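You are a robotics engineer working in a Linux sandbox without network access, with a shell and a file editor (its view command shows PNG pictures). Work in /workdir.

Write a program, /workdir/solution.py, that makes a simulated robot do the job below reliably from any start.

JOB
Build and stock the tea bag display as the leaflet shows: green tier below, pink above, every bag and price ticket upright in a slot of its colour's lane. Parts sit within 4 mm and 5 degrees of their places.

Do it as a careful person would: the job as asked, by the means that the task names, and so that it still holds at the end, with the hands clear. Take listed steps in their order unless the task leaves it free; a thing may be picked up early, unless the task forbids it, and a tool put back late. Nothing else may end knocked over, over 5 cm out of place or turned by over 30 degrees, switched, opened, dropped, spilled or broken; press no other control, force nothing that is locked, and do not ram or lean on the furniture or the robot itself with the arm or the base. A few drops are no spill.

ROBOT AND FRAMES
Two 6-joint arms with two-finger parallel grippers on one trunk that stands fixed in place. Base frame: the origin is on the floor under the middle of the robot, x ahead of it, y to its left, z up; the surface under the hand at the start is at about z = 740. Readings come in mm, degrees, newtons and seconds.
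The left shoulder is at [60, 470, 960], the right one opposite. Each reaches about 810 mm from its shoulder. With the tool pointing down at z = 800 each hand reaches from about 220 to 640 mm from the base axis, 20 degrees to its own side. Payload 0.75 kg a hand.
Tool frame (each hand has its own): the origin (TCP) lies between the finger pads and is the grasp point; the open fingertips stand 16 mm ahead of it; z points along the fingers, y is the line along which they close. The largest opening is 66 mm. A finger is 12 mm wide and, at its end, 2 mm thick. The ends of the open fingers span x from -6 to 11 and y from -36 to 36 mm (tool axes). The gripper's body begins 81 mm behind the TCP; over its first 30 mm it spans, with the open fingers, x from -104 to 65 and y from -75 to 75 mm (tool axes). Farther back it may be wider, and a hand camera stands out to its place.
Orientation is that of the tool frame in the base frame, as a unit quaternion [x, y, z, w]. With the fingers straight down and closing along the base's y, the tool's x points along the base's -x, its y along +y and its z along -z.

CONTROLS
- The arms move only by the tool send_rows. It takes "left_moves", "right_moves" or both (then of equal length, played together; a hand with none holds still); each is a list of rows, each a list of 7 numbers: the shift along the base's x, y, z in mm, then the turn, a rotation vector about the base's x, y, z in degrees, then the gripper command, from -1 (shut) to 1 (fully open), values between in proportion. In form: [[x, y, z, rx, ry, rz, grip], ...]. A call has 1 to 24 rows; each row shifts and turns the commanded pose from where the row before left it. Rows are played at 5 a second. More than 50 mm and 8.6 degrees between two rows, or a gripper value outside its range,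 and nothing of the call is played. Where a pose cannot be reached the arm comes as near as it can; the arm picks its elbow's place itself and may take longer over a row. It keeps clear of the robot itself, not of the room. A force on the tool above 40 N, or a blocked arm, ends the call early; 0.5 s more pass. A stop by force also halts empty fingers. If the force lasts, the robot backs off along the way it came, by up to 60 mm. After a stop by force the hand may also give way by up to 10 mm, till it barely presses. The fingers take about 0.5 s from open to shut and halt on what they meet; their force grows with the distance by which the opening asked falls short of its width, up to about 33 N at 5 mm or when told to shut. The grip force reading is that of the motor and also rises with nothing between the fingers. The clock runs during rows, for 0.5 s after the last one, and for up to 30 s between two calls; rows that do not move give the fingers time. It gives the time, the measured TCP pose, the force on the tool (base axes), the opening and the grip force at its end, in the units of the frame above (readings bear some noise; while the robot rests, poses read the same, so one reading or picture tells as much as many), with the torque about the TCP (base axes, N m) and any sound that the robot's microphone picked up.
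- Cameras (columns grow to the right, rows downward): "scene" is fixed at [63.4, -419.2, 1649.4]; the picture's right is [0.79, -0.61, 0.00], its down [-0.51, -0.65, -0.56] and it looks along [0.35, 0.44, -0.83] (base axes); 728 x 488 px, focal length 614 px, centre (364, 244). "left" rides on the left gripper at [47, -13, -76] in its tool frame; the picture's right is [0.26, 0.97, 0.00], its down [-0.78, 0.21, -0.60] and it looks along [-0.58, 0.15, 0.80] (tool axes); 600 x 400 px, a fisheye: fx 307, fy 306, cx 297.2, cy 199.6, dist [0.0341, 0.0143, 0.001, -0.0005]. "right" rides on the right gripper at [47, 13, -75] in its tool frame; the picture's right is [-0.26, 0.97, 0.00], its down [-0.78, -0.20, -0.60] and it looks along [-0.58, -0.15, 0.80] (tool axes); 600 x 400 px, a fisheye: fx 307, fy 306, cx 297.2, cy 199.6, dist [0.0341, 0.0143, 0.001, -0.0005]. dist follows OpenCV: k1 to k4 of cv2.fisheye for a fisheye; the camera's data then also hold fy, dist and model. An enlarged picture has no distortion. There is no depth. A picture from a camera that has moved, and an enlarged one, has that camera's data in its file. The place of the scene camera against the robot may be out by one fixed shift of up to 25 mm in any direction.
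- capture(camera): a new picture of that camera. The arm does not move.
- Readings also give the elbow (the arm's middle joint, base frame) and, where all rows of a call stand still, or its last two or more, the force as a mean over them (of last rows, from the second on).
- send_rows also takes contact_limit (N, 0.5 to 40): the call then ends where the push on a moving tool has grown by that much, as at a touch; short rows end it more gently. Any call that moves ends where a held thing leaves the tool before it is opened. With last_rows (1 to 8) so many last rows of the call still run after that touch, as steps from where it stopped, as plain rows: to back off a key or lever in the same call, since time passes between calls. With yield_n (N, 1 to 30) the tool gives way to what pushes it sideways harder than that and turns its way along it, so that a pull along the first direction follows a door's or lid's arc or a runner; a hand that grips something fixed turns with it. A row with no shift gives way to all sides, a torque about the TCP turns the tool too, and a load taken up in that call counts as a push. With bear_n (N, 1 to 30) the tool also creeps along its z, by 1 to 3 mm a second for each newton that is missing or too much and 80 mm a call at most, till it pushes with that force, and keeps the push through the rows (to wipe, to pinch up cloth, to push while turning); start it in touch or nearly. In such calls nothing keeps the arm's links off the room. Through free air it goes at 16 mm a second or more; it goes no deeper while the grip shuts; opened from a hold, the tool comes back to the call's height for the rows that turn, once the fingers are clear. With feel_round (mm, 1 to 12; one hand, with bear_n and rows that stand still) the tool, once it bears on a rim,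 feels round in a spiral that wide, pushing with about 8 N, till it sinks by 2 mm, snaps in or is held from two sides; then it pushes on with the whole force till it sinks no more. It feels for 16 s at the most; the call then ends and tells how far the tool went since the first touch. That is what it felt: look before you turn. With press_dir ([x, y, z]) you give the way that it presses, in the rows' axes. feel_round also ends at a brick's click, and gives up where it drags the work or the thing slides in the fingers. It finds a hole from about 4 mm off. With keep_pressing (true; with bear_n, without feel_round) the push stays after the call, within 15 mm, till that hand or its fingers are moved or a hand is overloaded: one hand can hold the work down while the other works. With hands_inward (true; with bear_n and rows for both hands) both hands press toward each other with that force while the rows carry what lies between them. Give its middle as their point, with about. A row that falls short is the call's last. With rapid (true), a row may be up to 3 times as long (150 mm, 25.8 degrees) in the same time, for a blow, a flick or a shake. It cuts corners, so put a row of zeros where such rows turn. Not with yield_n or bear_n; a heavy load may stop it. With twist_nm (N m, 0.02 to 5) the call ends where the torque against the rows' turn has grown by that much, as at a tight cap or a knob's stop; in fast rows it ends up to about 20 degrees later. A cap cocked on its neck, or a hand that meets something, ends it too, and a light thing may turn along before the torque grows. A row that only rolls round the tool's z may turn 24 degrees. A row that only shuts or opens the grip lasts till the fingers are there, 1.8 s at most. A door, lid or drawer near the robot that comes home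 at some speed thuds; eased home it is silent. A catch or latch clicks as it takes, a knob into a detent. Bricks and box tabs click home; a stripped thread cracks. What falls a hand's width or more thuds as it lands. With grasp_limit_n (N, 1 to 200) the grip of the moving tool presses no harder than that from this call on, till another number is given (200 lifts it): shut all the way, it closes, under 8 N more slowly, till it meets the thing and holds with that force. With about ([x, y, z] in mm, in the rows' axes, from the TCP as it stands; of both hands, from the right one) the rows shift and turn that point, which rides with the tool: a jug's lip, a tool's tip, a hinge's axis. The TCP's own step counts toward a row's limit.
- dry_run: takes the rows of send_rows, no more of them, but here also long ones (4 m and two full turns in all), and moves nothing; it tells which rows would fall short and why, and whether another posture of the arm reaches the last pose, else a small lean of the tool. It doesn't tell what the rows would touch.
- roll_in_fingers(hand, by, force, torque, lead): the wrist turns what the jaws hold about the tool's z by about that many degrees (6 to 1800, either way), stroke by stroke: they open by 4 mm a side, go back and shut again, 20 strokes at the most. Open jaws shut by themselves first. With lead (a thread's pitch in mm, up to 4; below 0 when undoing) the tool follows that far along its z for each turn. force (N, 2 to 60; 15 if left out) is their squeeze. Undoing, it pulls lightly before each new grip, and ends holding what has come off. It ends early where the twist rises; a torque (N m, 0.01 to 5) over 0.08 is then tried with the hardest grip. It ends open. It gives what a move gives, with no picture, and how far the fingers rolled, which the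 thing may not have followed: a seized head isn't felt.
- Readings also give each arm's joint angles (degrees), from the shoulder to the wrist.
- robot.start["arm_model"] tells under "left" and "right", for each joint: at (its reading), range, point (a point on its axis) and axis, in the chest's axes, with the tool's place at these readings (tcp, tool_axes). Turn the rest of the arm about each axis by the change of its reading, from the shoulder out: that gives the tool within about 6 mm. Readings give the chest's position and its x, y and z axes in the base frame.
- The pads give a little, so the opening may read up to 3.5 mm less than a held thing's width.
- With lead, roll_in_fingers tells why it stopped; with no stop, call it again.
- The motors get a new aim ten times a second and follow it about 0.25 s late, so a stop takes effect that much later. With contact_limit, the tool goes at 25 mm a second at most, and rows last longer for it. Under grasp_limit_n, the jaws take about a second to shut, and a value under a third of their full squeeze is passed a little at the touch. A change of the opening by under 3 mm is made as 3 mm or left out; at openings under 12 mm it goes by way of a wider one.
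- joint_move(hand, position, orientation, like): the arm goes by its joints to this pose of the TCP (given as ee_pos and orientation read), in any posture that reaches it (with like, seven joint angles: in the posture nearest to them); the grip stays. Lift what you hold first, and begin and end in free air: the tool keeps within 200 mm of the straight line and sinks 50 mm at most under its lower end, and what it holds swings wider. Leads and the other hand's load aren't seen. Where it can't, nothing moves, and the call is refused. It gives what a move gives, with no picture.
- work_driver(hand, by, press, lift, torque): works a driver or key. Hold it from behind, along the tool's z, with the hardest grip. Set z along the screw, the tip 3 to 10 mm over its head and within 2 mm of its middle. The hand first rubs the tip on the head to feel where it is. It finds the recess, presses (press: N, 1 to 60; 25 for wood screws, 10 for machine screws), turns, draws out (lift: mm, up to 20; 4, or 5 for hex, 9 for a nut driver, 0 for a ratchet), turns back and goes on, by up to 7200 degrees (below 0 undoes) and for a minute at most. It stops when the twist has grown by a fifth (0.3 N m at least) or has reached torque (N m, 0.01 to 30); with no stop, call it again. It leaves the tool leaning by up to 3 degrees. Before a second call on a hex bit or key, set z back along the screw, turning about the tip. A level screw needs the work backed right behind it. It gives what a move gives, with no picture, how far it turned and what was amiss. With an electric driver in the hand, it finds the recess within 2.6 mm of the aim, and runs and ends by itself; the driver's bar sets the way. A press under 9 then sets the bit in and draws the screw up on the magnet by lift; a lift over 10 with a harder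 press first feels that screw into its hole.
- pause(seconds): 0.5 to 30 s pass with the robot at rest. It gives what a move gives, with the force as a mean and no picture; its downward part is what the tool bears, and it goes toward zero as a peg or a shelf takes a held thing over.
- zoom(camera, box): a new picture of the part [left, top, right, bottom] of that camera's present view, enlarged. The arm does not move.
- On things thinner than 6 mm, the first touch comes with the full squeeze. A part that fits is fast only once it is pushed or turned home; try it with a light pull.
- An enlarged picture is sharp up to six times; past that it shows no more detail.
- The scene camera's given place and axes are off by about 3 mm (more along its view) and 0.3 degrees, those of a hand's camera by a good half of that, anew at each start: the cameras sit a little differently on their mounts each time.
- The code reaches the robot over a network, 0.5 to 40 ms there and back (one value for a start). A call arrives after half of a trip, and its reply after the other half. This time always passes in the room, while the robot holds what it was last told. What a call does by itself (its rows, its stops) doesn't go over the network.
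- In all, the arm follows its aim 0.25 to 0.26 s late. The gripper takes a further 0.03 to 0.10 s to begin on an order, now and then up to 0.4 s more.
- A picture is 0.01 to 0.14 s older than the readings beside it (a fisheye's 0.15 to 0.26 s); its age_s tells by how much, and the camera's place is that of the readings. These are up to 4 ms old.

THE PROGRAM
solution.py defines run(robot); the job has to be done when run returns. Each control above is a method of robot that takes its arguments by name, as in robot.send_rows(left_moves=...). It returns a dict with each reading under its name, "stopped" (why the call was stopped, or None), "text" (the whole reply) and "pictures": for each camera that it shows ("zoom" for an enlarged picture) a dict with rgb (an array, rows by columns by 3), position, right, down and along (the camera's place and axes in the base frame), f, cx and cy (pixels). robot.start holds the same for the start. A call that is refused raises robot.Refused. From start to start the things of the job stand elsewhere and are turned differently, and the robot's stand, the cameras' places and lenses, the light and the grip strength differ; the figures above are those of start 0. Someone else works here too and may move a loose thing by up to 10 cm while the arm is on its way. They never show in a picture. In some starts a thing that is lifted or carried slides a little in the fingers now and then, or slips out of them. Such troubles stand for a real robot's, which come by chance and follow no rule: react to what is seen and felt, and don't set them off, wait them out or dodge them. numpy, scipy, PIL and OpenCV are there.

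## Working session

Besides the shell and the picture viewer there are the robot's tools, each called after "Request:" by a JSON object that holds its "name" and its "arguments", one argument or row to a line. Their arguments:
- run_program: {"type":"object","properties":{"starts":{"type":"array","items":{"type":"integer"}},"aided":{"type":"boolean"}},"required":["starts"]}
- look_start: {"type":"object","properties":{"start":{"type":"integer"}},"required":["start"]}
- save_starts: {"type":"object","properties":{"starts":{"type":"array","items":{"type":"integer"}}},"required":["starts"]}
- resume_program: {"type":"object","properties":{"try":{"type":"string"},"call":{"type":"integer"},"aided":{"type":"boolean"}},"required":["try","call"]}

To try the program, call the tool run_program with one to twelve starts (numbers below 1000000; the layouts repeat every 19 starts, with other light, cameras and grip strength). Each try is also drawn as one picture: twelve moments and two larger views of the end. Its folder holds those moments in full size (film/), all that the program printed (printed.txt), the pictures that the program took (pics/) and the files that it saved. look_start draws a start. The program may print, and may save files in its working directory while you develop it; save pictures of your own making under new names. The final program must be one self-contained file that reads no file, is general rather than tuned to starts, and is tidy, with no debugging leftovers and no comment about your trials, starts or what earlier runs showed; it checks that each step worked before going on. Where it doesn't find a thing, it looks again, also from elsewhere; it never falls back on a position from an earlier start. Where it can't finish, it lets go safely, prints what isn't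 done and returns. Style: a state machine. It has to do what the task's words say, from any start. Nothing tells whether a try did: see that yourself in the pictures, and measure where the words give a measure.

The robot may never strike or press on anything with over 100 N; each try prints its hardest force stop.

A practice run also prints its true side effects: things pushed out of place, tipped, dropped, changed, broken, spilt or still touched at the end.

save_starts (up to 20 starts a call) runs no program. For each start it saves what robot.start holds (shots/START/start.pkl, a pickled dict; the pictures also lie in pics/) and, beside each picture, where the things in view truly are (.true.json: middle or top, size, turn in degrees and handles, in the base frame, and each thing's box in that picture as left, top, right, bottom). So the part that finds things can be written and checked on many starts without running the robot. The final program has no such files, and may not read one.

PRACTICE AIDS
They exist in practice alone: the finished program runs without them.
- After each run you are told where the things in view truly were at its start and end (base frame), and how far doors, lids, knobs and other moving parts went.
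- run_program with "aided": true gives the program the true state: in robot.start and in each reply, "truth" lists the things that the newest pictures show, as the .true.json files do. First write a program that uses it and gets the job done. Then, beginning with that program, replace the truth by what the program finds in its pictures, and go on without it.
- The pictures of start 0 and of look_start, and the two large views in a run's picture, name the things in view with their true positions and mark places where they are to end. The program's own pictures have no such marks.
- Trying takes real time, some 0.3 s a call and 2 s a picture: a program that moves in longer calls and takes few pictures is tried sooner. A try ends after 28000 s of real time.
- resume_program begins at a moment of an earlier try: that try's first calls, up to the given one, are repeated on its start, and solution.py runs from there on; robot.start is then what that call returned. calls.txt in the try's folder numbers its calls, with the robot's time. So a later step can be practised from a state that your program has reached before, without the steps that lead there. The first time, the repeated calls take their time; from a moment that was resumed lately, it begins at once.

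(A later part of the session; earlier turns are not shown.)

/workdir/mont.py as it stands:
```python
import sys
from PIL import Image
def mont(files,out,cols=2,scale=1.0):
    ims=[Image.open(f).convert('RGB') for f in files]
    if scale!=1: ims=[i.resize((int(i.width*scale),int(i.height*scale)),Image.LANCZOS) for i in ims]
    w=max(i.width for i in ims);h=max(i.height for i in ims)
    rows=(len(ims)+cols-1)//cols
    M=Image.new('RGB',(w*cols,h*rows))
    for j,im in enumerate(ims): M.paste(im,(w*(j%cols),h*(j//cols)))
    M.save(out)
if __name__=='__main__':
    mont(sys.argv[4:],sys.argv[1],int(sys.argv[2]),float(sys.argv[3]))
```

```bash
cd /workdir && cat src/b_vision.py src/c_parts.py src/d_arm.py
```

```text
# ---------------------------------------------------------------- pictures

# Each material covers a short stretch of the (r, g) chromaticity plane.
HUES = {
    "pink": ((0.385, 0.285), (0.505, 0.210)),
    "green": ((0.336, 0.385), (0.335, 0.460)),
    "red": ((0.540, 0.235), (0.700, 0.160)),
    "yellow": ((0.425, 0.405), (0.550, 0.390)),
    "blue": ((0.250, 0.315), (0.150, 0.300)),
    "table": ((0.415, 0.320), (0.480, 0.303)),
    "wood": ((0.440, 0.335), (0.490, 0.330)),
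    "white": ((0.325, 0.328), (0.360, 0.338)),
}
MATERIALS = list(HUES) + ["black", "hidden"]
BLACK, HIDDEN = MATERIALS.index("black"), MATERIALS.index("hidden")
WHITE, TABLE_HUE, WOOD = (MATERIALS.index(m) for m in ("white", "table", "wood"))


def hue_table():
    grid = np.stack(np.meshgrid(*[np.arange(256) / 320] * 2, indexing="ij"), -1)
    far = []
    for a, b in HUES.values():
        a, along = np.array(a), np.subtract(b, a)
        t = np.clip((grid - a) @ along / (along @ along), 0, 1)
        far.append((((grid - a - t[..., None] * along) * (1, 1.5)) ** 2).sum(-1))
    far = np.stack(far, -1)
    weight = np.exp(-(far - far.min(-1, keepdims=True)) / (2 * 0.022 ** 2))
    return (weight / weight.sum(-1, keepdims=True)).astype(np.float32)


HUE_TABLE = hue_table()


def white_balance(rgb):
    """Channel gains that make the room's grey surfaces neutral."""
    x = cv2.blur(rgb.astype(np.float32), (5, 5))[::3, ::3].reshape(-1, 3)
    x = x[(x.min(1) > 40) & (x.max(1) < 240)]
    cast, centre = np.log(x[:, [0, 2]] / x[:, [1]]), np.zeros(2)
    for reach in (0.25, 0.15, 0.1, 0.06, 0.06):
        near = cast[np.linalg.norm(cast - centre, axis=1) < reach]
        if len(near):
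            centre = np.median(near, 0)
    return np.exp([-centre[0], 0, -centre[1]]).astype(np.float32)


def camera_pose(picture):
    axes = np.column_stack([picture[k] for k in ("right", "down", "along")])
    return pose(picture["position"], Rotation.from_matrix(axes).as_matrix())


class View:
    """One picture, taken by a camera that rides on the body `mount` at `local`."""

    def __init__(self, picture, gains, mount, local):
        self.mount, self.local = mount, local
        self.focal = np.array([picture["f"], picture.get("fy", picture["f"])])
        self.centre = np.array([picture["cx"], picture["cy"]]) - 0.5
        self.dist = picture["dist"] if picture.get("model") == "fisheye" else None
        self.image = cv2.GaussianBlur(picture["rgb"].astype(np.float32) * gains, (0, 0), 0.7)
        self.size = np.array(self.image.shape[1::-1])
        total = self.image.sum(2) + 1e-3
        index = np.clip(self.image[..., :2] / total[..., None] * 320 + 0.5, 0, 255).astype(int)
        share = HUE_TABLE[index[..., 0], index[..., 1]]
        browns = total[share[..., TABLE_HUE] > 0.6]
        self.light = float(np.median(browns)) if len(browns) > 500 else float(np.mean(total)) * 0.7
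        bright = np.clip((total / self.light - 0.85) / 0.35, 0, 1)
        lit = np.clip((total / self.light - 0.15) / 0.15, 0, 1)
        share *= lit[..., None]
        black = share[..., WHITE] * (1 - bright) + 1 - lit
        share[..., WHITE] *= bright
        share[..., WOOD] *= np.clip((total / self.light - 0.7) / 0.3, 0, 1)
        self.share = np.dstack([share, black])

    def pose(self):
        return self.mount.world() @ self.local

    def pixels(self, points):
        """Pixels of points given in the camera's frame."""
        if self.dist is None:
            flat = points[..., :2] / np.maximum(points[..., 2:], 1e-3)
        else:
            side = np.linalg.norm(points[..., :2], axis=-1, keepdims=True) + 1e-9
            angle = np.arctan2(side, points[..., 2:])
            flat = points[..., :2] / side * self._bend(angle)
        return flat * self.focal + self.centre

    def _bend(self, angle):
        return angle * np.polyval([*self.dist[::-1], 1], angle ** 2)

    def project(self, points):
        return self.pixels(apply(inverse(self.pose()), points))

    def rays(self, pixels):
        """Unit directions, in base axes, through pixels."""
        flat = (np.asarray(pixels, float) - self.centre) / self.focal
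        side = np.linalg.norm(flat, axis=-1, keepdims=True) + 1e-9
        angle = np.arctan(side)
        if self.dist is not None:
            for _ in range(6):
                angle = angle * side / self._bend(angle)
        return np.concatenate([flat / side * np.sin(angle), np.cos(angle)], -1) @ self.pose()[:3, :3].T

    def on_level(self, pixels, height):
        rays, eye = self.rays(pixels), self.pose()[:3, 3]
        return eye + rays * ((height - eye[2]) / np.minimum(rays[..., 2:], -1e-3))

    def holds(self, pixels, margin=2):
        return ((pixels > margin) & (pixels < self.size - 1 - margin)).all(-1)

    def share_at(self, pixels, material):
        """How much each pixel looks like its material (nothing outside the picture)."""
        at = np.clip(np.rint(pixels), 0, self.size - 1).astype(int)
        return self.share[at[..., 1], at[..., 0], material] * self.holds(pixels, 0)


# ---------------------------------------------------------------- solids

class Shape:
    """A rigid shape of boxes and of cylinders along its z, each of one material.

    A primitive whose `sharp` is False hides what is behind it but offers no edges.
    """

    def __init__(self, spacing=2.0):
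        self.spacing = spacing
        self.boxes, self.cylinders, self._rims = [], [], []

    def box(self, xs, ys, zs, material, sharp=True):
        low, high = np.sort(np.array([xs, ys, zs], float), axis=1).T
        material = MATERIALS.index(material)
        self.boxes.append((*low, *high, material))
        for axis in range(3 if sharp else 0):
            a, b = np.eye(3)[[(axis + 1) % 3, (axis + 2) % 3]]
            along = np.eye(3)[axis]
            for first in (a, -a):
                for second in (b, -b):
                    edge = (low + high) / 2 + (first + second) * (high - low) / 2
                    points = edge + self._marks(high[axis] - low[axis])[:, None] * along
                    self._rim(points, first, second, material)
        return self

    def cylinder(self, x, y, radius, zs, material, sharp=True):
        material = MATERIALS.index(material)
        self.cylinders.append((x, y, radius, *zs, material, sharp))
        if sharp:
            angle = np.linspace(0, 2 * np.pi, int(2 * np.pi * radius / self.spacing), endpoint=False)
            out = np.column_stack([np.cos(angle), np.sin(angle), 0 * angle])
            for z, face in zip(zs, (-UP, UP)):
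                self._rim(out * radius + (x, y, z), out, face, material)
        return self

    def _marks(self, length):
        count = int(round((length - 2) / self.spacing))
        return (np.arange(count) - (count - 1) / 2) * self.spacing

    def _rim(self, points, first, second, material):
        faces = [np.broadcast_to(f, points.shape) for f in (first, second)]
        self._rims.append(np.column_stack([points, *faces, np.full(len(points), material)]))

    def done(self):
        self.boxes = np.array(self.boxes).reshape(-1, 7)
        self.cylinders = np.array(self.cylinders, float).reshape(-1, 7)
        self.rims = np.concatenate(self._rims + [np.zeros((0, 10))])
        c = self.cylinders
        self.lows = np.vstack([self.boxes[:, :3], np.column_stack([c[:, :2] - c[:, 2:3], c[:, 3]])])
        self.highs = np.vstack([self.boxes[:, 3:6], np.column_stack([c[:, :2] + c[:, 2:3], c[:, 4]])])
        self.low, self.high = self.lows.min(0), self.highs.max(0)
        self.middle, self.radius = (self.low + self.high) / 2, norm(self.high - self.low) / 2
        self.materials = np.r_[self.boxes[:, 6], c[:, 5]].astype(int)
        return self

    def outline(self, eye):
        """Points, tangents, outward directions and materials of the outlines seen from eye."""
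        points, first, second = self.rims[:, :3], self.rims[:, 3:6], self.rims[:, 6:9]
        keep = ((points - eye) * first).sum(1) * ((points - eye) * second).sum(1) < 0
        found = [np.column_stack([points, np.cross(first, second), first + second, self.rims[:, 9]])[keep]]
        for x, y, radius, z0, z1, material, sharp in self.cylinders:
            away = np.hypot(eye[0] - x, eye[1] - y)
            heights = self._marks(z1 - z0) + (z0 + z1) / 2
            for sign in (1, -1) if sharp and away > radius else ():
                angle = np.arctan2(eye[1] - y, eye[0] - x) + sign * np.arccos(radius / away)
                out = np.array([np.cos(angle), np.sin(angle), 0])
                line = np.tile([*(out * radius + (x, y, 0)), *UP, *out, material], (len(heights), 1))
                line[:, 2] = heights
                found.append(line)
        return np.concatenate(found)

    def cast(self, eye, rays):
        """Distance to, and material of, the first hit of each ray (in the shape's frame)."""
        safe = np.where(np.abs(rays) < 1e-9, 1e-9, rays)[:, None]
        a, b = (self.lows - eye) / safe, (self.highs - eye) / safe
        enter, leave = np.minimum(a, b).max(2), np.maximum(a, b).min(2)
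        if len(self.cylinders):
            n = len(self.boxes)
            off = eye[:2] - self.cylinders[:, :2]
            flat = (rays[:, :2] ** 2).sum(1)[:, None] + 1e-12
            half = rays[:, :2] @ off.T
            root = half ** 2 - flat * ((off ** 2).sum(1) - self.cylinders[:, 2] ** 2)
            width = np.sqrt(np.maximum(root, 0))
            enter[:, n:] = np.maximum(enter[:, n:], (-half - width) / flat)
            leave[:, n:] = np.where(root > 0, np.minimum(leave[:, n:], (-half + width) / flat), -1)
        enter = np.where((enter < leave) & (enter > 0), enter, np.inf)
        return enter.min(1), self.materials[enter.argmin(1)]


class Body:
    """Something with a pose: a part, a hand or a camera. It may ride on a parent."""

    def __init__(self, name, shape, place, parent=None):
        self.name, self.shape, self.pose, self.parent = name, shape, place, parent

    def world(self):
        return self.pose if self.parent is None else self.parent.world() @ self.pose

    def place(self):
        return self.world()[:3, 3]

    def ride_on(self, parent):
        world = self.world()
        self.parent = parent
        self.pose = world if parent is None else inverse(parent.world()) @ world

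    def follows(self, other):
        return self is other or (self.parent is not None and self.parent.follows(other))


def cast(bodies, eye, rays):
    """Distance, material and index of the body that each ray meets first."""
    depth = np.full(len(rays), np.inf)
    material, owner = np.full(len(rays), TABLE_HUE), np.full(len(rays), -1)
    for index, body in enumerate(bodies):
        world = body.world()
        to_middle = apply(world, body.shape.middle) - eye
        near = np.flatnonzero(to_middle @ to_middle - (rays @ to_middle) ** 2 < body.shape.radius ** 2)
        if len(near):
            hit, met = body.shape.cast(apply(inverse(world), eye), rays[near] @ world[:3, :3])
            first = hit < depth[near]
            depth[near[first]], material[near[first]], owner[near[first]] = hit[first], met[first], index
    return depth, material, owner


# ---------------------------------------------------------------- fitting shapes to pictures

class Edges:
    """The colour edges that one body should show in one view, and where they were found."""

    def __init__(self, view, body, bodies, spacing=4.0):
        self.view, self.body = view, body
        world, eye = body.world(), view.pose()[:3, 3]
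        line = body.shape.outline(apply(inverse(world), eye))
        points = apply(world, line[:, :3])
        at = view.project(points)
        along = view.project(points + line[:, 3:6] @ world[:3, :3].T * 0.5) - at
        out = view.project(points + line[:, 6:9] @ world[:3, :3].T * 0.5) - at
        length = np.linalg.norm(along, axis=1) + 1e-9
        normal = along[:, ::-1] * (1, -1) / length[:, None]
        normal *= np.sign((normal * out).sum(1))[:, None]
        cover = np.cumsum(np.minimum(length * 2 * body.shape.spacing, spacing)) // spacing
        keep = np.flatnonzero(view.holds(at, 5) & (np.diff(cover, prepend=-1) > 0))
        sides = np.concatenate([at[keep] - normal[keep] * 1.5, at[keep] + normal[keep] * 2.5, at[keep] - normal[keep] * 0.2])
        depth, met, _ = (x.reshape(3, -1) for x in cast(bodies, eye, view.rays(sides)))
        material = line[keep, 9].astype(int)
        seen = ((met[0] == material) & (met[1] != material) & (met[1] < BLACK)
                & (depth[2] > np.linalg.norm(points[keep] - eye, axis=1) - 4))
        keep = keep[seen]
        self.points, self.normal, self.material = line[keep, :3], normal[keep], material[seen]
        self.found = np.zeros((len(keep), 2))
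        self.weight = np.zeros(len(keep))

    def predicted(self):
        return self.view.pixels(apply(inverse(self.view.pose()) @ self.body.world(), self.points))

    def contrast(self, at):
        """How clearly the material ends at the pixels `at`, going outward."""
        material = self.material
        return (self.view.share_at(at - self.normal * 2, material)
                - self.view.share_at(at + self.normal * 2, material))

    def search(self, reach):
        if not len(self.points):
            return
        steps = np.arange(-reach - 3, reach + 4)
        start = self.predicted()
        at = start + steps[:, None, None] * self.normal
        score = self.contrast(at) * (1 - 0.5 * (steps[:, None] / reach) ** 2)
        score[:3] = score[-3:] = 0
        best = score.argmax(0)
        rough = at[best, np.arange(len(best))]
        fine = np.arange(-3.5, 3.6, 0.5)
        grid = (rough + fine[:, None, None] * self.normal).astype(np.float32)
        colours = cv2.remap(self.view.image, grid[..., 0], grid[..., 1], cv2.INTER_LINEAR, borderMode=cv2.BORDER_REPLICATE)
        change = colours[-2] - colours[1]
        slope = np.maximum((np.diff(colours, axis=0) * change).sum(2), 0)
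        slope = np.maximum(slope - 0.4 * slope.max(0), 0) + 1e-9
        offset = (slope * (fine[1:, None] - 0.25)).sum(0) / slope.sum(0)
        self.found = rough + offset[:, None] * self.normal
        clear = self.view.share_at(rough + self.normal * 3.5, BLACK) < 0.6
        self.weight = (self.contrast(rough) > 0.4) * (score.max(0) > 0) * clear * 1.0

    def misses(self):
        return ((self.predicted() - self.found) * self.normal).sum(1)

    def agreeing(self, within=1.5):
        return int(((np.abs(self.misses()) < within) * self.weight).sum())


def nudged(place, step):
    return place @ pose(step[:3], from_rotvec(step[3:]))


class Fit:
    """Moves the `free` bodies so that the `targets` lie on their edges in the views.

    `free` maps a body to the spread of its pose: mm along and degrees about its own axes.
    """

    PIXEL_NOISE = 1.5

    def __init__(self, views, targets, bodies, free, reaches=(6, 3, 3), origins=None):
        self.free = list(free)
        self.origins = [(origins or {}).get(b, b.pose) for b in self.free]
        prior = np.concatenate([1 / np.asarray(free[b], float) for b in self.free])
        state = np.concatenate([np.r_[d[:3, 3], rotvec(d[:3, :3])]
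                                for d in (inverse(o) @ b.pose for o, b in zip(self.origins, self.free))])
        for reach in reaches:
            self.edges = [Edges(view, body, bodies) for view in views for body in targets]
            self.edges = [e for e in self.edges if len(e.points)]
            for edges in self.edges:
                edges.search(reach)
            for scale in (reach * 0.6, reach * 0.4, reach * 0.3):
                misses, slopes = self._linearise(state)
                weight = np.concatenate([e.weight for e in self.edges] + [np.zeros(0)])
                weight = weight / (1 + (misses / scale) ** 2) ** 2 / self.PIXEL_NOISE ** 2
                self.information = slopes.T @ (slopes * weight[:, None])
                normal = self.information + np.diag(prior ** 2)
                state = state - np.linalg.solve(normal, slopes.T @ (weight * misses) + prior ** 2 * state)
                self._set(state)
        self.covariance = np.linalg.inv(normal)

    def _set(self, state):
        for body, origin, step in zip(self.free, self.origins, state.reshape(-1, 6)):
            body.pose = nudged(origin, step)

    def _linearise(self, state):
        misses = [e.misses() for e in self.edges]
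        slopes = [np.zeros((len(m), len(state))) for m in misses]
        for column in range(len(state)):
            body, origin = self.free[column // 6], self.origins[column // 6]
            before = body.pose
            body.pose = nudged(origin, state.reshape(-1, 6)[column // 6] + np.eye(6)[column % 6] * 0.01)
            for edges, miss, slope in zip(self.edges, misses, slopes):
                if edges.body.follows(body) != edges.view.mount.follows(body):
                    slope[:, column] = (edges.misses() - miss) / 0.01
            body.pose = before
        return np.concatenate(misses + [np.zeros(0)]), np.vstack(slopes + [np.zeros((0, len(state)))])

    def count(self, body=None):
        """How many edge points agree with the pictures, and how many were looked for."""
        edges = [e for e in self.edges if body is None or e.body is body]
        return sum(e.agreeing() for e in edges), sum(len(e.points) for e in edges)

    def share(self, body=None):
        good, total = self.count(body)
        return good / max(total, 1)

    def spread(self, body):
        i = self.free.index(body) * 6
        return self.covariance[i:i + 6, i:i + 6]

    def revert(self):
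        for body, origin in zip(self.free, self.origins):
            body.pose = origin


def swing_onto(view, targets, bodies, degrees):
    """Coarse search: turns the view's mount about the camera until the targets' edges fit."""
    edges = [Edges(view, body, bodies, 9.0) for body in targets]
    edges = [e for e in edges if len(e.points)]
    if not edges:
        return
    camera = view.pose()
    step = np.degrees(3 / view.focal[0])
    swings = np.arange(-int(degrees / step), int(degrees / step) + 1) * step
    pans = np.stack(np.meshgrid(swings, swings), -1).reshape(-1, 2)
    best, best_turn = -np.inf, None
    for roll in np.arange(-int(degrees / 1.5), int(degrees / 1.5) + 1) * 1.5:
        turns = from_rotvec(np.column_stack([pans, np.full(len(pans), roll)]))
        score = 0
        for e in edges:
            local = apply(inverse(camera) @ e.body.world(), e.points)
            score = score + e.contrast(view.pixels(local @ turns)).sum(1)
        if score.max() > best:
            best, best_turn = score.max(), turns[score.argmax()]
    view.mount.pose = camera @ pose(rot=best_turn) @ inverse(view.local)


# ---------------------------------------------------------------- the parts (mm; x to the back, y to the left)

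TABLE_Z = 740.0
LANES = {"red": 83.0, "yellow": 0.0, "blue": -83.0}
SOCKETS = [(x, y) for y in (145.0, -145.0) for x in (50.0, -50.0)]


def tier_shape(colour):
    shape = Shape()
    for x, y in SOCKETS:
        shape.cylinder(x, y, 15.55, (17.9 if colour == "green" else 0, 40), colour)
        if colour == "green":
            shape.cylinder(x, y, 14.5, (0, 17.9), "black", False)
    for side in (1, -1):
        shape.box((side * 52, side * 63.95), (-131.9, 131.9), (15.3, 28.5), colour)
        shape.box((-40, 40), (side * 130, side * 149.9), (14.8, 28.9), colour)
    shape.box((-53, 53), (-131, 131), (18, 22), colour, False)
    for lane, y in LANES.items():
        shape.box((-9.4, 9.4), (y - 29.9, y + 29.9), (22.2, 41.9), lane)
        for side in (1, -1):
            shape.box((side * 12, side * 38), (y - 40, y + 40), (22, 42), colour, False)
        if colour == "pink":
            shape.box((-64.1, -53), (y - 29.3, y + 29.3), (28.5, 39.8), colour)
        else:
            shape.box((-64.4, -63), (y - 31, y + 31), (15, 28.8), "hidden", False)
    return shape.done()


# ---------------------------------------------------------------- arm kinematics

def spin(axis, degrees):
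    c, s = np.cos(np.radians(degrees)), np.sin(np.radians(degrees))
    if axis == "y":
        return np.array([[c, 0, s], [0, 1, 0], [-s, 0, c]])
    return np.array([[c, -s, 0], [s, c, 0], [0, 0, 1]])


class Linkage:
    """The arm's nominal kinematics. Joints: swing, shoulder, elbow, forearm, wrist, roll."""

    USED = [0, 1, 3, 4, 5, 6]

    def __init__(self, start, hand):
        model = start["arm_model"][hand]
        points, at = np.array(model["point"])[self.USED], np.array(model["at"])[self.USED]
        self.limits = np.array(model["range"])[self.USED]
        self.sign = float(np.sign(model["axis"][0][2]))
        self.shoulder = points[1] + start["chest position"]
        upper = points[2] - points[1]
        self.upper, self.fore = norm(upper), norm(points[4] - points[2])
        self.tool = norm(model["tcp"] - points[4])
        outward = upper @ spin("z", self.sign * at[0])[:, 0]
        self.kink = np.degrees(np.arctan2(outward, upper[2])) - at[1]

    def chain(self, q):
        """Elbow, wrist, tool pose and joint axes at the joint angles q."""
        base = spin("z", self.sign * q[0])
        elbow = self.shoulder + base @ spin("y", q[1] + self.kink)[:, 2] * self.upper
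        fore = base @ spin("y", q[1] + q[2]) @ spin("z", self.sign * q[3])
        wrist = elbow + fore[:, 2] * self.fore
        tool = fore @ spin("y", q[4]) @ spin("z", self.sign * q[5])
        axes = np.array([self.sign * UP, base[:, 1], base[:, 1], self.sign * fore[:, 2], fore[:, 1], self.sign * tool[:, 2]])
        return elbow, wrist, pose(wrist + tool[:, 2] * self.tool, tool), axes

    def forward(self, q):
        return self.chain(q)[2]

    def stretch(self, tool):
        """How far the wrist is from the shoulder at this tool pose."""
        return norm(tool[:3, 3] - tool[:3, 2] * self.tool - self.shoulder)

    def solve(self, tool):
        """Joint angles with the elbow up and the wrist bent downward, or None if out of reach."""
        wrist = tool[:3, 3] - tool[:3, 2] * self.tool - self.shoulder
        far = norm(wrist)
        bend = (far ** 2 - self.upper ** 2 - self.fore ** 2) / (2 * self.upper * self.fore)
        if abs(bend) >= 1:
            return None
        bend = np.arccos(bend)
        swing = np.degrees(np.arctan2(wrist[1], wrist[0]))
        upper = np.degrees(np.arccos(wrist[2] / far)
                           - np.arctan2(self.fore * np.sin(bend), self.upper + self.fore * np.cos(bend)))
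        rest = (spin("z", swing) @ spin("y", upper + np.degrees(bend))).T @ tool[:3, :3]
        forearm, roll = np.degrees([np.arctan2(rest[1, 2], rest[0, 2]), np.arctan2(rest[2, 1], -rest[2, 0])])
        return np.array([self.sign * swing, upper - self.kink, np.degrees(bend) + self.kink, self.sign * forearm,
                         np.degrees(np.arccos(np.clip(rest[2, 2], -1, 1))), self.sign * roll])
```

```bash
cd /workdir && cat dev.py geofit.py exp1.py t_err.py t_geo2.py
```

```text
import json,pickle,glob,sys,numpy as np,cv2
from PIL import Image
def loadpic(f):
    f=f[:-4] if f.endswith('.png') else f
    p=json.load(open(f+'.json')); p={k:(np.array(v) if isinstance(v,list) else v) for k,v in p.items()}
    p['rgb']=np.array(Image.open(f+'.png').convert('RGB')); return p
def save(im,f): Image.fromarray(np.clip(im,0,255).astype(np.uint8)).save(f)
def grid(ims,cols):
    h=max(i.shape[0] for i in ims); w=max(i.shape[1] for i in ims)
    M=np.zeros((h*((len(ims)+cols-1)//cols),w*cols,3),np.uint8)
    for j,i in enumerate(ims): M[h*(j//cols):h*(j//cols)+i.shape[0],w*(j%cols):w*(j%cols)+i.shape[1]]=i
    return M
import os
def src(*names):
    return '\n'.join(open(f).read() for f in sorted(glob.glob('/workdir/src/*.py')) if not names or os.path.basename(f)[0] in names)
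def overlay(view,edges,k=1,crop=None):
    im=np.clip(view.image*min(200/view.light,1.6),0,255).astype(np.uint8)
    if k!=1: im=cv2.resize(im,None,fx=k,fy=k,interpolation=cv2.INTER_CUBIC)
    for e in edges:
        if e.view is not view: continue
        m=e.misses()
        for p,w,d in zip(e.predicted(),e.weight,m):
            c=(0,255,0) if w and abs(d)<1.5 else (255,255,0) if w else (0,255,255)
            cv2.circle(im,tuple(np.rint(((p+.5)*k-.5)*16).astype(int)),12,c,-1,cv2.LINE_AA,4)
    return im
from dev import *
from scipy.spatial import cKDTree
def refine(G,P,build,items,fixed=(),iters=6,sig=3.0,cam_sig=(30,30,30,5,5,5),reach=(8,6,5,4,3,3)):
    """items: list of (views, bodies, targets, free); build(name,P)->Shape or None"""
    Fit,Edges,apply,inverse,nudged=(G[k] for k in('Fit','Edges','apply','inverse','nudged'))
    keys=[k for k in P if k not in fixed]; P0=dict(P)
    for it in range(iters):
        cache={}
        def shp(name,k=None):
            if (name,k) not in cache:
                Q=dict(P)
                if k: Q[k]+=0.002
                cache[name,k]=build(name,Q)
            return cache[name,k]
        H=np.zeros((len(keys)+1,)*2); g=np.zeros(len(keys)+1); tot=[]; fits=[]
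        for views,bodies,targets,free in items:
            for b in bodies:
                s=shp(b.name)
                if s is not None: b.shape=s
            r=reach[min(it,len(reach)-1)]
            f=Fit(views,targets,bodies,free,(r,r)); fits.append(f)
            st=np.concatenate([np.r_[d[:3,3],G['rotvec'](d[:3,:3])] for d in (inverse(o)@b.pose for o,b in zip(f.origins,f.free))])
            m,J=f._linearise(st); w=np.concatenate([e.weight for e in f.edges]); w=w/(1+(m/(r*.4))**2)**2
            K=[]
            for e in f.edges:
                eye=apply(inverse(e.body.world()),e.view.pose()[:3,3]); p0=e.points; m0=e.misses(); cols=[]
                for k in keys:
                    s=shp(e.body.name,k)
                    if s is None: cols.append(0*m0); continue
                    o=s.outline(eye)[:,:3]; d,i=cKDTree(o).query(p0); e.points=np.where((d<0.02)[:,None],o[i],p0)
                    cols.append((e.misses()-m0)/0.002); e.points=p0
                cols.append(np.ones(len(m0))); K.append(np.array(cols).T)
            K=np.vstack(K); pr=np.concatenate([1/np.asarray(free[b],float) for b in f.free])
            A=J.T@(J*w[:,None])+np.diag(pr**2); B=J.T@(K*w[:,None]); Ai=np.linalg.inv(A)
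            H+=K.T@(K*w[:,None])-B.T@Ai@B; g+=K.T@(w*m)-B.T@Ai@(J.T@(w*m)); tot.append(m[w>0])
        x=np.r_[[P[k]-P0[k] for k in keys],0]; L=np.eye(len(x))/sig**2; L[-1,-1]=1e6
        d=-np.linalg.solve(H+L,g+L@x); C=np.sqrt(np.diag(np.linalg.inv(H+L)))
        for k,v in zip(keys,d): P[k]+=v
        t=np.concatenate(tot); print(it,len(t),'mad',np.median(abs(t)).round(3),'mean',np.median(t).round(3))
    print(', '.join(f'{k}={P[k]:.2f}(±{c:.2f})' for k,c in zip(keys,C)))
    return fits

import pickle
D=np.diag([-1.,1,-1])
def run(robot):
    st=robot.start; log=[]; rng=np.random.default_rng(1)
    L={h:Linkage(st,h) for h in HANDS}
    rd=lambda r,h: pose(r[h+'_ee_pos'],Rotation.from_quat(r[h+'_orientation']).as_matrix())
    cmd={h:rd(st,h) for h in HANDS}
    def go(h,T,still=1,tag='',speed=35):
        d=gap(cmd[h],T); n=int(max(np.ceil(norm(d[:3])/speed),np.ceil(norm(d[3:])/7.5),1))
        rows=[[*(d/n),1]]*n+[[0,0,0,0,0,0,1]]*still
        for i in range(0,len(rows),24): r=robot.send_rows(**{h+'_moves':rows[i:i+24]})
        cmd[h]=T
        extra=[l for l in r['text'].split('\n') if not l.startswith(('left','right','chest','time'))]
        if extra or r['stopped']: print(extra,r['stopped'])
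        log.append(dict(h=h,tag=tag,cmd=T,n=len(rows),r={k:v for k,v in r.items() if k not in('pictures','truth')}))
        return r
    def cap(c):
        log[-1]['pic']=robot.capture(camera=c)['pictures'][c]
    park={'left':pose([250,560,1120],D),'right':pose([250,-560,1120],D)}
    for h in HANDS: go(h,park[h])
    cap('scene'); T=st['truth']; c=np.array(T[1]['centre'])
    p=log[-1]['pic']; d=(c+T[0]['centre'])/2-p['position']; z=d@p['along']
    u=np.array([p['cx']+p['f']*(d@p['right'])/z,p['cy']+p['f']*(d@p['down'])/z]); hh=190*p['f']/z
    log[-1]['zoom']=robot.zoom(camera='scene',box=[int(max(u[0]-1.49*hh,0)),int(max(u[1]-hh,0)),int(min(u[0]+1.49*hh,728)),int(min(u[1]+hh,488))])['pictures']['zoom']
    for h in HANDS:
        s=L[h].sign; k=0
        go(h,pose([330,-s*200,1000],D))
        while k<22:
            yaw=rng.choice([-90,0,90])+rng.uniform(-15,15)
            R=turn('x',s*rng.uniform(0,35))@turn('y',rng.uniform(-10,15))@turn('z',yaw)@D
            look=R@np.array([-.4,0,.9]); P=np.array([c[0]+rng.uniform(-40,100),c[1]+rng.uniform(-60,60),780])
            z=rng.uniform(900,1000); P=P+look/look[2]*(z-780)
            if look[2]>-0.6 or P[0]>480 or abs(P[1]-c[1])>150: continue
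            G=pose(P,R); q=L[h].solve(G)
            if q is None or L[h].stretch(G)>595 or (abs(q)[[3,5]]>160).any() or q[4]>120 or q[4]<25: continue
            go(h,G,tag='rand'); cap(h); k+=1
            if k%6==0:
                go(h,G,tag='wait')
                for a in (0,1,2):
                    for step in (2,2,2,2,-2,-2,-2,-2,-2,-2,-2,-2,2,2,2,2): go(h,shifted(cmd[h],np.eye(3)[a]*step*1.5),0,'small%d'%a)
                cap(h)
        go(h,pose([330,-s*200,1000],D)); go(h,park[h])
    pickle.dump((log,{k:v for k,v in st.items()}),open('log.pkl','wb'))
from dev import *
exec(src())
np.set_printoptions(suppress=True,linewidth=200)
for f in sys.argv[1:]:
  log,st=pickle.load(open(f,'rb')); T=st['truth']; out=[]
  B=[Body(c,tier_shape(c),flat_pose(*t['centre'][:2],740,t['yaw']+90)) for c,t in zip(('green','pink'),T)]
  z=[e['zoom'] for e in log if 'zoom' in e][0]; cam=Body('c',None,camera_pose(z)); v=View(z,white_balance(st['pictures']['scene']['rgb']),cam,np.eye(4))
  swing_onto(v,B,B,2); c0=cam.pose=camera_pose(z)
  swing_onto(v,B,B,2); Fit([v],B,B,{cam:[30,30,30,5,5,5]},(10,6))
  fl=[.3,.3,.01,.01,.01,.3]
  ft=Fit([v],B,B,{cam:[30,30,30,5,5,5],B[0]:fl,B[1]:fl},(4,3,3)); print('scene',ft.count(),gap(c0,cam.pose).round(2),[(b.place().round(1),round(yaw_of(b.pose),2)) for b in B])
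  for h in HANDS:
    g=white_balance(st['pictures'][h]['rgb'])
    for e in log:
        if e['h']!=h or 'pic' not in e or e['pic'].get('model')!='fisheye': continue
        r=e['r']; R=pose(r[h+'_ee_pos'],Rotation.from_quat(r[h+'_orientation']).as_matrix())
        hand=Body(h,None,R); v=View(e['pic'],g,hand,inverse(R)@camera_pose(e['pic']))
        swing_onto(v,B,B,8); ft=Fit([v],B,B,{hand:[30,30,30,5,5,5]},(14,8,5,3,3))
        d=inverse(R)@hand.pose
        if f==sys.argv[1]: print(h[0],e['tag'][:4],np.array(r[h+'_joint angles'])[Linkage.USED].round().astype(int),ft.count(),'base',gap(R,hand.pose).round(1),'tool',d[:3,3].round(1),rotvec(d[:3,:3]).round(1))
        out.append((h,R,hand.pose,ft.information,ft.count(),e['tag'],v.local,e['cmd'],r))
  pickle.dump((out,{k:v for k,v in st.items() if k!='pictures'}),open(f.replace('log','err'),'wb'))
from t_geo import *
import t_geo, geofit
from geofit import refine
G=vars(t_geo); items=[]
T=json.load(open(f'shots/0/pics/000_scene.true.json'))['things']
for (p,g,t,sw),c in zip(views(),pickle.load(open('geo_poses2.pkl','rb'))):
    cam=Body('c',None,c); v=View(p,g,cam,np.eye(4)); col=t['name'].split()[0]
    b=Body(col,tier(col,P),flat_pose(*t['centre'][:2],740,t['yaw']+90)); items.append(([v],[b],[b],{cam:[30,30,30,5,5,5]}))
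L=sorted(glob.glob('runs/005_start0/pics/*_left.png'))[1:5]
for i,f in enumerate(L):
    n=int(os.path.basename(f)[:3]); z=loadpic(f'runs/005_start0/pics/{n+1:03d}_zoom'); p=loadpic(f)
    vs=items[8+i][0]; vs.append(View(z,white_balance(loadpic('runs/005_start0/pics/000_left')['rgb']),vs[0].mount,inverse(camera_pose(p))@camera_pose(z)))
print({k:v for k,v in z.items() if k!='rgb'})
fits=refine(G,P,lambda n,Q:tier(n,Q),items,fixed=('sv','sb','wu0','wu1','wv','wz','r0','e0','ez'),iters=8)
save(grid([overlay(items[i][0][-1],fits[i].edges) for i in (8,9,10,11,2,3)],2),'pics/a.png')
pickle.dump([it[0][0].mount.pose for it in items],open('geo_poses2.pkl','wb'))

out=[]
for i,z in ((8,42),(9,42),(11,42),(9,22)):
    v=items[i][0][-1]; b=items[i][1][0]; k=7
    V,U=np.meshgrid(np.arange(165*k,35*k,-1)/k,np.arange(25*k,-70*k,-1)/k)
    m=v.project(apply(b.pose,np.stack([U,V,0*U+z],-1))).astype(np.float32)
    im=np.clip(cv2.remap(v.image,m[...,0],m[...,1],cv2.INTER_CUBIC)*1.3,0,255).astype(np.uint8)
    for a in range(40,161,10):
        cv2.putText(im,str(a),((165-a)*k-10,22),0,.4,(255,255,255))
        for u in range(-70,21,10): cv2.circle(im,((165-a)*k,(25-u)*k),1,(0,255,255),-1)
    for u in range(-70,21,10): cv2.putText(im,str(u),(2,(25-u)*k+4),0,.4,(255,255,255))
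    out.append(im)
save(grid(out,2),'pics/a.png')
for it in items[:8]: print(it[0][0].mount.pose[:3,3].round(1))
```

View /workdir/start0/pics/000_scene.png

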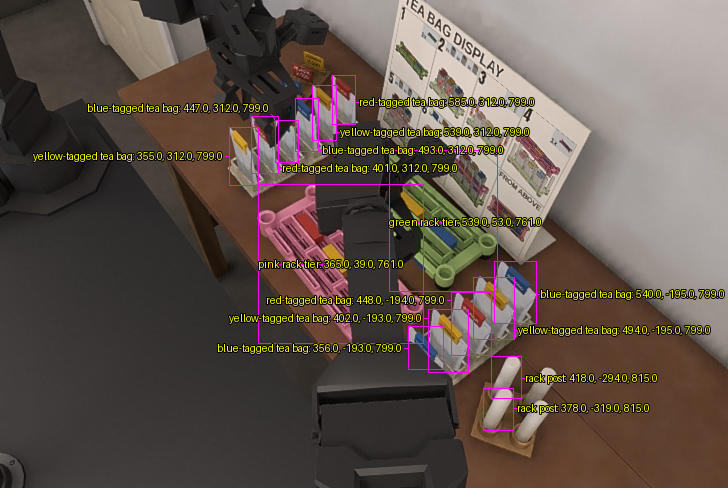

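```bash
cd /workdir && ls runs/002_start0 runs/002_start0/pics runs/005_start0/pics runs/004_start1/pics && cat shots/0/pics/000_scene.true.json | head -c 2500; cat t_geo.py; cat t_fr3.py
```

```text
runs/002_start0:
calls.txt
film
film.png
pics
printed.txt
solution.py

runs/002_start0/pics:
000_left.json
000_left.png
000_right.json
000_right.png
000_scene.json
000_scene.png
002_scene.json
002_scene.png
003_zoom.json
003_zoom.png
004_zoom.json
004_zoom.png
005_zoom.json
005_zoom.png
006_zoom.json
006_zoom.png
007_zoom.json
007_zoom.png
008_zoom.json
008_zoom.png
009_zoom.json
009_zoom.png
010_zoom.json
010_zoom.png
011_zoom.json
011_zoom.png
012_zoom.json
012_zoom.png
013_zoom.json
013_zoom.png

runs/004_start1/pics:
000_left.json
000_left.png
000_right.json
000_right.png
000_scene.json
000_scene.png
002_scene.json
002_scene.png
003_zoom.json
003_zoom.png
004_zoom.json
004_zoom.png
005_zoom.json
005_zoom.png
006_zoom.json
006_zoom.png
007_zoom.json
007_zoom.png
008_zoom.json
008_zoom.png

runs/005_start0/pics:
000_left.json
000_left.png
000_right.json
000_right.png
000_scene.json
000_scene.png
006_zoom.json
006_zoom.png
008_zoom.json
008_zoom.png
011_zoom.json
011_zoom.png
013_zoom.json
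013_zoom.png
016_zoom.json
016_zoom.png
020_left.json
020_left.png
021_zoom.json
021_zoom.png
023_left.json
023_left.png
024_zoom.json
024_zoom.png
027_left.json
027_left.png
028_zoom.json
028_zoom.png
030_left.json
030_left.png
031_zoom.json
031_zoom.png
034_left.json
034_left.png
036_zoom.json
036_zoom.png
038_left.json
038_left.png
039_zoom.json
039_zoom.png
042_left.json
042_left.png
043_zoom.json
043_zoom.png
046_left.json
046_left.png
047_zoom.json
047_zoom.png
051_left.json
051_left.png
052_zoom.json
052_zoom.png
{"time_s": 0.0, "things": [{"name": "green rack tier", "centre": [539.0, 53.0, 761.0], "size": [321.0, 131.0, 43.0], "yaw": -88.0, "tilt": 0, "foot_top_z": [740.0, 783.0], "box": [389, 150, 497, 291]}, {"name": "pink rack tier", "centre": [365.0, 39.0, 761.0], "size": [321.0, 131.0, 43.0], "yaw": -91.0, "tilt": 0, "foot_top_z": [740.0, 783.0], "box": [258, 184, 423, 343]}, {"name": "yellow-tagged tea bag", "centre": [355.0, 312.0, 799.0], "size": [72.0, 16.0, 107.0], "yaw": -90.0, "tilt": 0, "foot_top_z": [746.0, 853.0], "box": [229, 127, 258, 185]}, {"name": "red-tagged tea bag", "centre": [401.0, 312.0, 799.0], "size": [72.0, 16.0, 107.0], "yaw": -90.0, "tilt": 0, "foot_top_z": [746.0, 853.0], "box": [251, 116, 278, 173]}, {"name": "blue-tagged tea bag", "centre": [447.0, 312.0, 799.0], "size": [72.0, 16.0, 107.0], "yaw": -90.0, "tilt": 0, "foot_top_z": [746.0, 853.0], "box": [275, 120, 298, 162]}, {"name": "blue-tagged tea bag", "centre": [493.0, 312.0, 799.0], "size": [72.0, 16.0, 107.0], "yaw": -90.0, "tilt": 0, "foot_top_z": [746.0, 853.0], "box": [295, 98, 318, 151]}, {"name": "yellow-tagged tea bag", "centre": [539.0, 312.0, 799.0], "size": [72.0, 16.0, 107.0], "yaw": -90.0, "tilt": 0, "foot_top_z": [746.0, 853.0], "box": [312, 85, 336, 140]}, {"name":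 "red-tagged tea bag", "centre": [585.0, 312.0, 799.0], "size": [72.0, 16.0, 107.0], "yaw": -90.0, "tilt": 0, "foot_top_z": [746.0, 853.0], "box": [332, 75, 355, 124]}, {"name": "red-tagged tea bag", "centre": [310.0, -192.0, 799.0], "size": [72.0, 16.0, 107.0], "yaw": -91.0, "tilt": 0, "foot_top_z": [746.0, 853.0]}, {"name": "blue-tagged tea bag", "centre": [356.0, -193.0, 799.0], "size": [72.0, 16.0, 107.0], "yaw": -91.0, "tilt": 0, "foot_top_z": [746.0, 853.0], "box": [408, 326, 443, 369]}, {"name": "yellow-tagged tea bag", "centre": [402.0, -193.0, 799.0], "size": [72.0, 16.0, 107.0], "yaw": -91.0, "tilt": 0, "foot_top_z": [746.0, 853.0], "box": [428, 309, 468, 372]}, {"name": "red-tagged tea bag", "centre": [448.0, -194.0, 799.0], "size": [72.0, 16.0, 107.0], "yaw": -91.0, "tilt": 0, "foot_top_z": [746.0, 853.0], "box": [451, 292, 491, 355]}, {"name": "yellow-tagged tea bag", "centre": [494.0, -195.0, 799.0], "size": [72.0, 16.0, 107.0], "yaw": -91.0, "tilt": 0, "foot_top_z": [746.0, 853.0], "box": [473, 277, 514, 339]}, {"name": "blue-tagged tea bag", "centre": [540.0, -195.0, 799.0], "size": [72.0, 16.0, 107.0], "yaw": -91.0, "tilt": 0, "foot_top_z": [746.0, 853.0], "box": [494, 261, 536, 323]}from dev import *
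exec(src('a','b'))
P=dict(su=50,sv=145,sr=15.5,top=43,foot=20,bu=9.5,bv=30,bz=44,bz0=22,pitch=83,r0=52,r1=63.8,r1p=64,rv=132,rz0=18,rz1=31.6,e0=128,e1=150,ez0=17.5,ez1=31.8,ez=40,wu0=12.3,wu1=37.7,wv=40.3,wz=42,tu0=52,tu1=64,tv=29,tz=43,sb=0)
def tier(col,P):
    globals().update(P); s=Shape()
    for a in(-1,1):
        for b in(-1,1):
            s.cylinder(a*su,b*sv,sr,(foot if col=='green' else sb,top),col)
            if col=='green': s.cylinder(a*su,b*sv,sr-1,(0,foot),'black',False)
        s.box((a*r0,a*(r1p if a<0 and col=='pink' else r1)),(-rv,rv),(rz0,rz1),col)
        s.box((-ez,ez),(a*e0,a*e1),(ez0,ez1),col)
    s.box((-r0-1,r0+1),(-e0-1,e0+1),(rz0+1,rz0+4),col,False)
    for k,c in zip((1,0,-1),('red','yellow','blue')):
        y=k*pitch
        s.box((-bu,bu),(y-bv,y+bv),(bz0,bz),c)
        for a in(-1,1): s.box((a*wu0,a*wu1),(y-wv,y+wv),(20,wz),col,False)
        if col=='pink': s.box((-tu0,-tu1),(y-tv,y+tv),(30,tz),col)
        else: s.box((-r1-.3,-r1+1),(y-30,y+30),(rz0-.2,rz1+.2),'hidden',False)
    return s.done()
def views():
    out=[]
    for run,s,ids in (('002_start0',0,('009','010')),('004_start1',1,('003','004')),('004_start2',2,('003','004')),('004_start3',3,('003','004'))):
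        g=white_balance(loadpic(f'runs/{run}/pics/000_scene')['rgb'])
        T=json.load(open(f'shots/{s}/pics/000_scene.true.json'))['things']
        for i,t in zip(ids,T[:2]):
            out.append((loadpic(f'runs/{run}/pics/{i}_zoom'),g,t,2.0))
    g=white_balance(loadpic('runs/005_start0/pics/000_left')['rgb']); T=json.load(open(f'shots/0/pics/000_scene.true.json'))['things']
    for f in sorted(glob.glob('runs/005_start0/pics/*_left.png'))[1:5]: out.append((loadpic(f),g,T[1],7))
    g=white_balance(loadpic('runs/003_start0/pics/000_right')['rgb'])
    for f,k in (('003',0),('011',0),('014',1),('016',0),('019',1)): out.append((loadpic(f'runs/003_start0/pics/{f}_right'),g,T[k],7))
    return out
if __name__=='__main__':
    import time
    ims=[];V=[]
    for p,g,t,sw in views():
        t0=time.time()
        cam=Body('c',None,camera_pose(p)); v=View(p,g,cam,np.eye(4)); col=t['name'].split()[0]
        b=Body(col,tier(col,P),flat_pose(*t['centre'][:2],740,t['yaw']+90)); c0=cam.pose
        t1=time.time(); swing_onto(v,[b],[b],sw); t2=time.time()
        f=Fit([v],[b],[b],{cam:[30,30,30,5,5,5]},(12,8,5,3,3)); t3=time.time()
        print(col,f.count(),gap(c0,cam.pose).round(1),round(t1-t0,2),round(t2-t1,2),round(t3-t2,2))
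        ims.append(overlay(v,f.edges)); V.append((v,b))
    save(grid([ims[i] for i in (0,1,2,3,9,10,12,14)],2),'pics/a.png')
    pickle.dump([v.mount.pose for v,b in V],open('geo_poses.pkl','wb'))
from dev import *
exec(src())
np.set_printoptions(suppress=True,linewidth=200)
for f in sys.argv[1:]:
  log,st=pickle.load(open(f,'rb'))
  for h in HANDS:
    L=Linkage(st,h); E=[e for e in log if e['h']==h]
    rd=lambda r: pose(r[h+'_ee_pos'],Rotation.from_quat(r[h+'_orientation']).as_matrix())
    S=[]
    for a,e in zip(E,E[1:]):
        T=rd(e['r']); q=L.solve(T); q0=L.solve(rd(a['r']))
        if q is None or q0 is None or max(L.stretch(e['cmd']),L.stretch(a['cmd']))>585: continue
        d=gap(a['cmd'],e['cmd']); path=[moved(a['cmd'],d*t) for t in np.linspace(0,1,8 if norm(d[:3])>10 else 2)[1:]]
        qs=[L.solve(p) for p in path]
        if any(x is None for x in qs): continue
        el,wr,_,ax=L.chain(q); piv=np.array([L.shoulder,L.shoulder,el,wr,wr,wr])
        J=np.vstack([np.cross(ax,T[:3,3]-piv).T*np.pi/180,ax.T])
        g=lambda v:(np.cross(v,-UP)@ax.T)
        G=np.array([g(unit(el-L.shoulder))*[0,1,0,0,0,0],g(unit(wr-el))*[0,1,1,0,0,0],g(T[:3,2]),g(T[:3,0])])
        S.append((q0,np.array(qs),q,J,G,T,e['tag']))
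    def res(x):
        out=[]; c=np.zeros((4,6)); c[0,1],c[1,1],c[1,2],c[2,1],c[2,2],c[2,3],c[2,4],c[3,3],c[3,4],c[3,5]=x[12:22]
        for q0,qs,q,J,G,T,tag in S:
            off=np.linalg.solve(J,np.r_[x[:3],T[:3,:3]@x[3:6]])+(c*G).sum(0); p=q0
            for qc in qs: p=np.clip(p,qc+off-x[6:12],qc+off+x[6:12])
            out.append(J@(p-q)*[1,1,1,3,3,3]*(1 if tag=='rand' else .6))
        return np.concatenate(out+[x[12:]*.3])
    s=least_squares(res,np.r_[np.zeros(6),np.ones(6)*.3,np.zeros(10)],loss='soft_l1',f_scale=.5)
    r=s.fun[:-10].reshape(-1,6); big=np.array([t[-1]=='rand' for t in S])
    print(h,'off',s.x[:6].round(1),'play',s.x[6:12].round(2),'sag',s.x[12:].round(2),'\n   rms big',(r[big].std(0)/[1,1,1,3,3,3]).round(2),'small',(r[~big].std(0)/.6/[1,1,1,3,3,3]).round(2))
```

```bash
cd /workdir && python3 mont.py pics/a.png 3 0.8 runs/005_start0/pics/{036_zoom,039_zoom,043_zoom,047_zoom,052_zoom,046_left}.png; python3 mont.py pics/b.png 2 1 runs/004_start1/pics/00{5,6,7,8}_zoom.png
```

```text
(no output)
```

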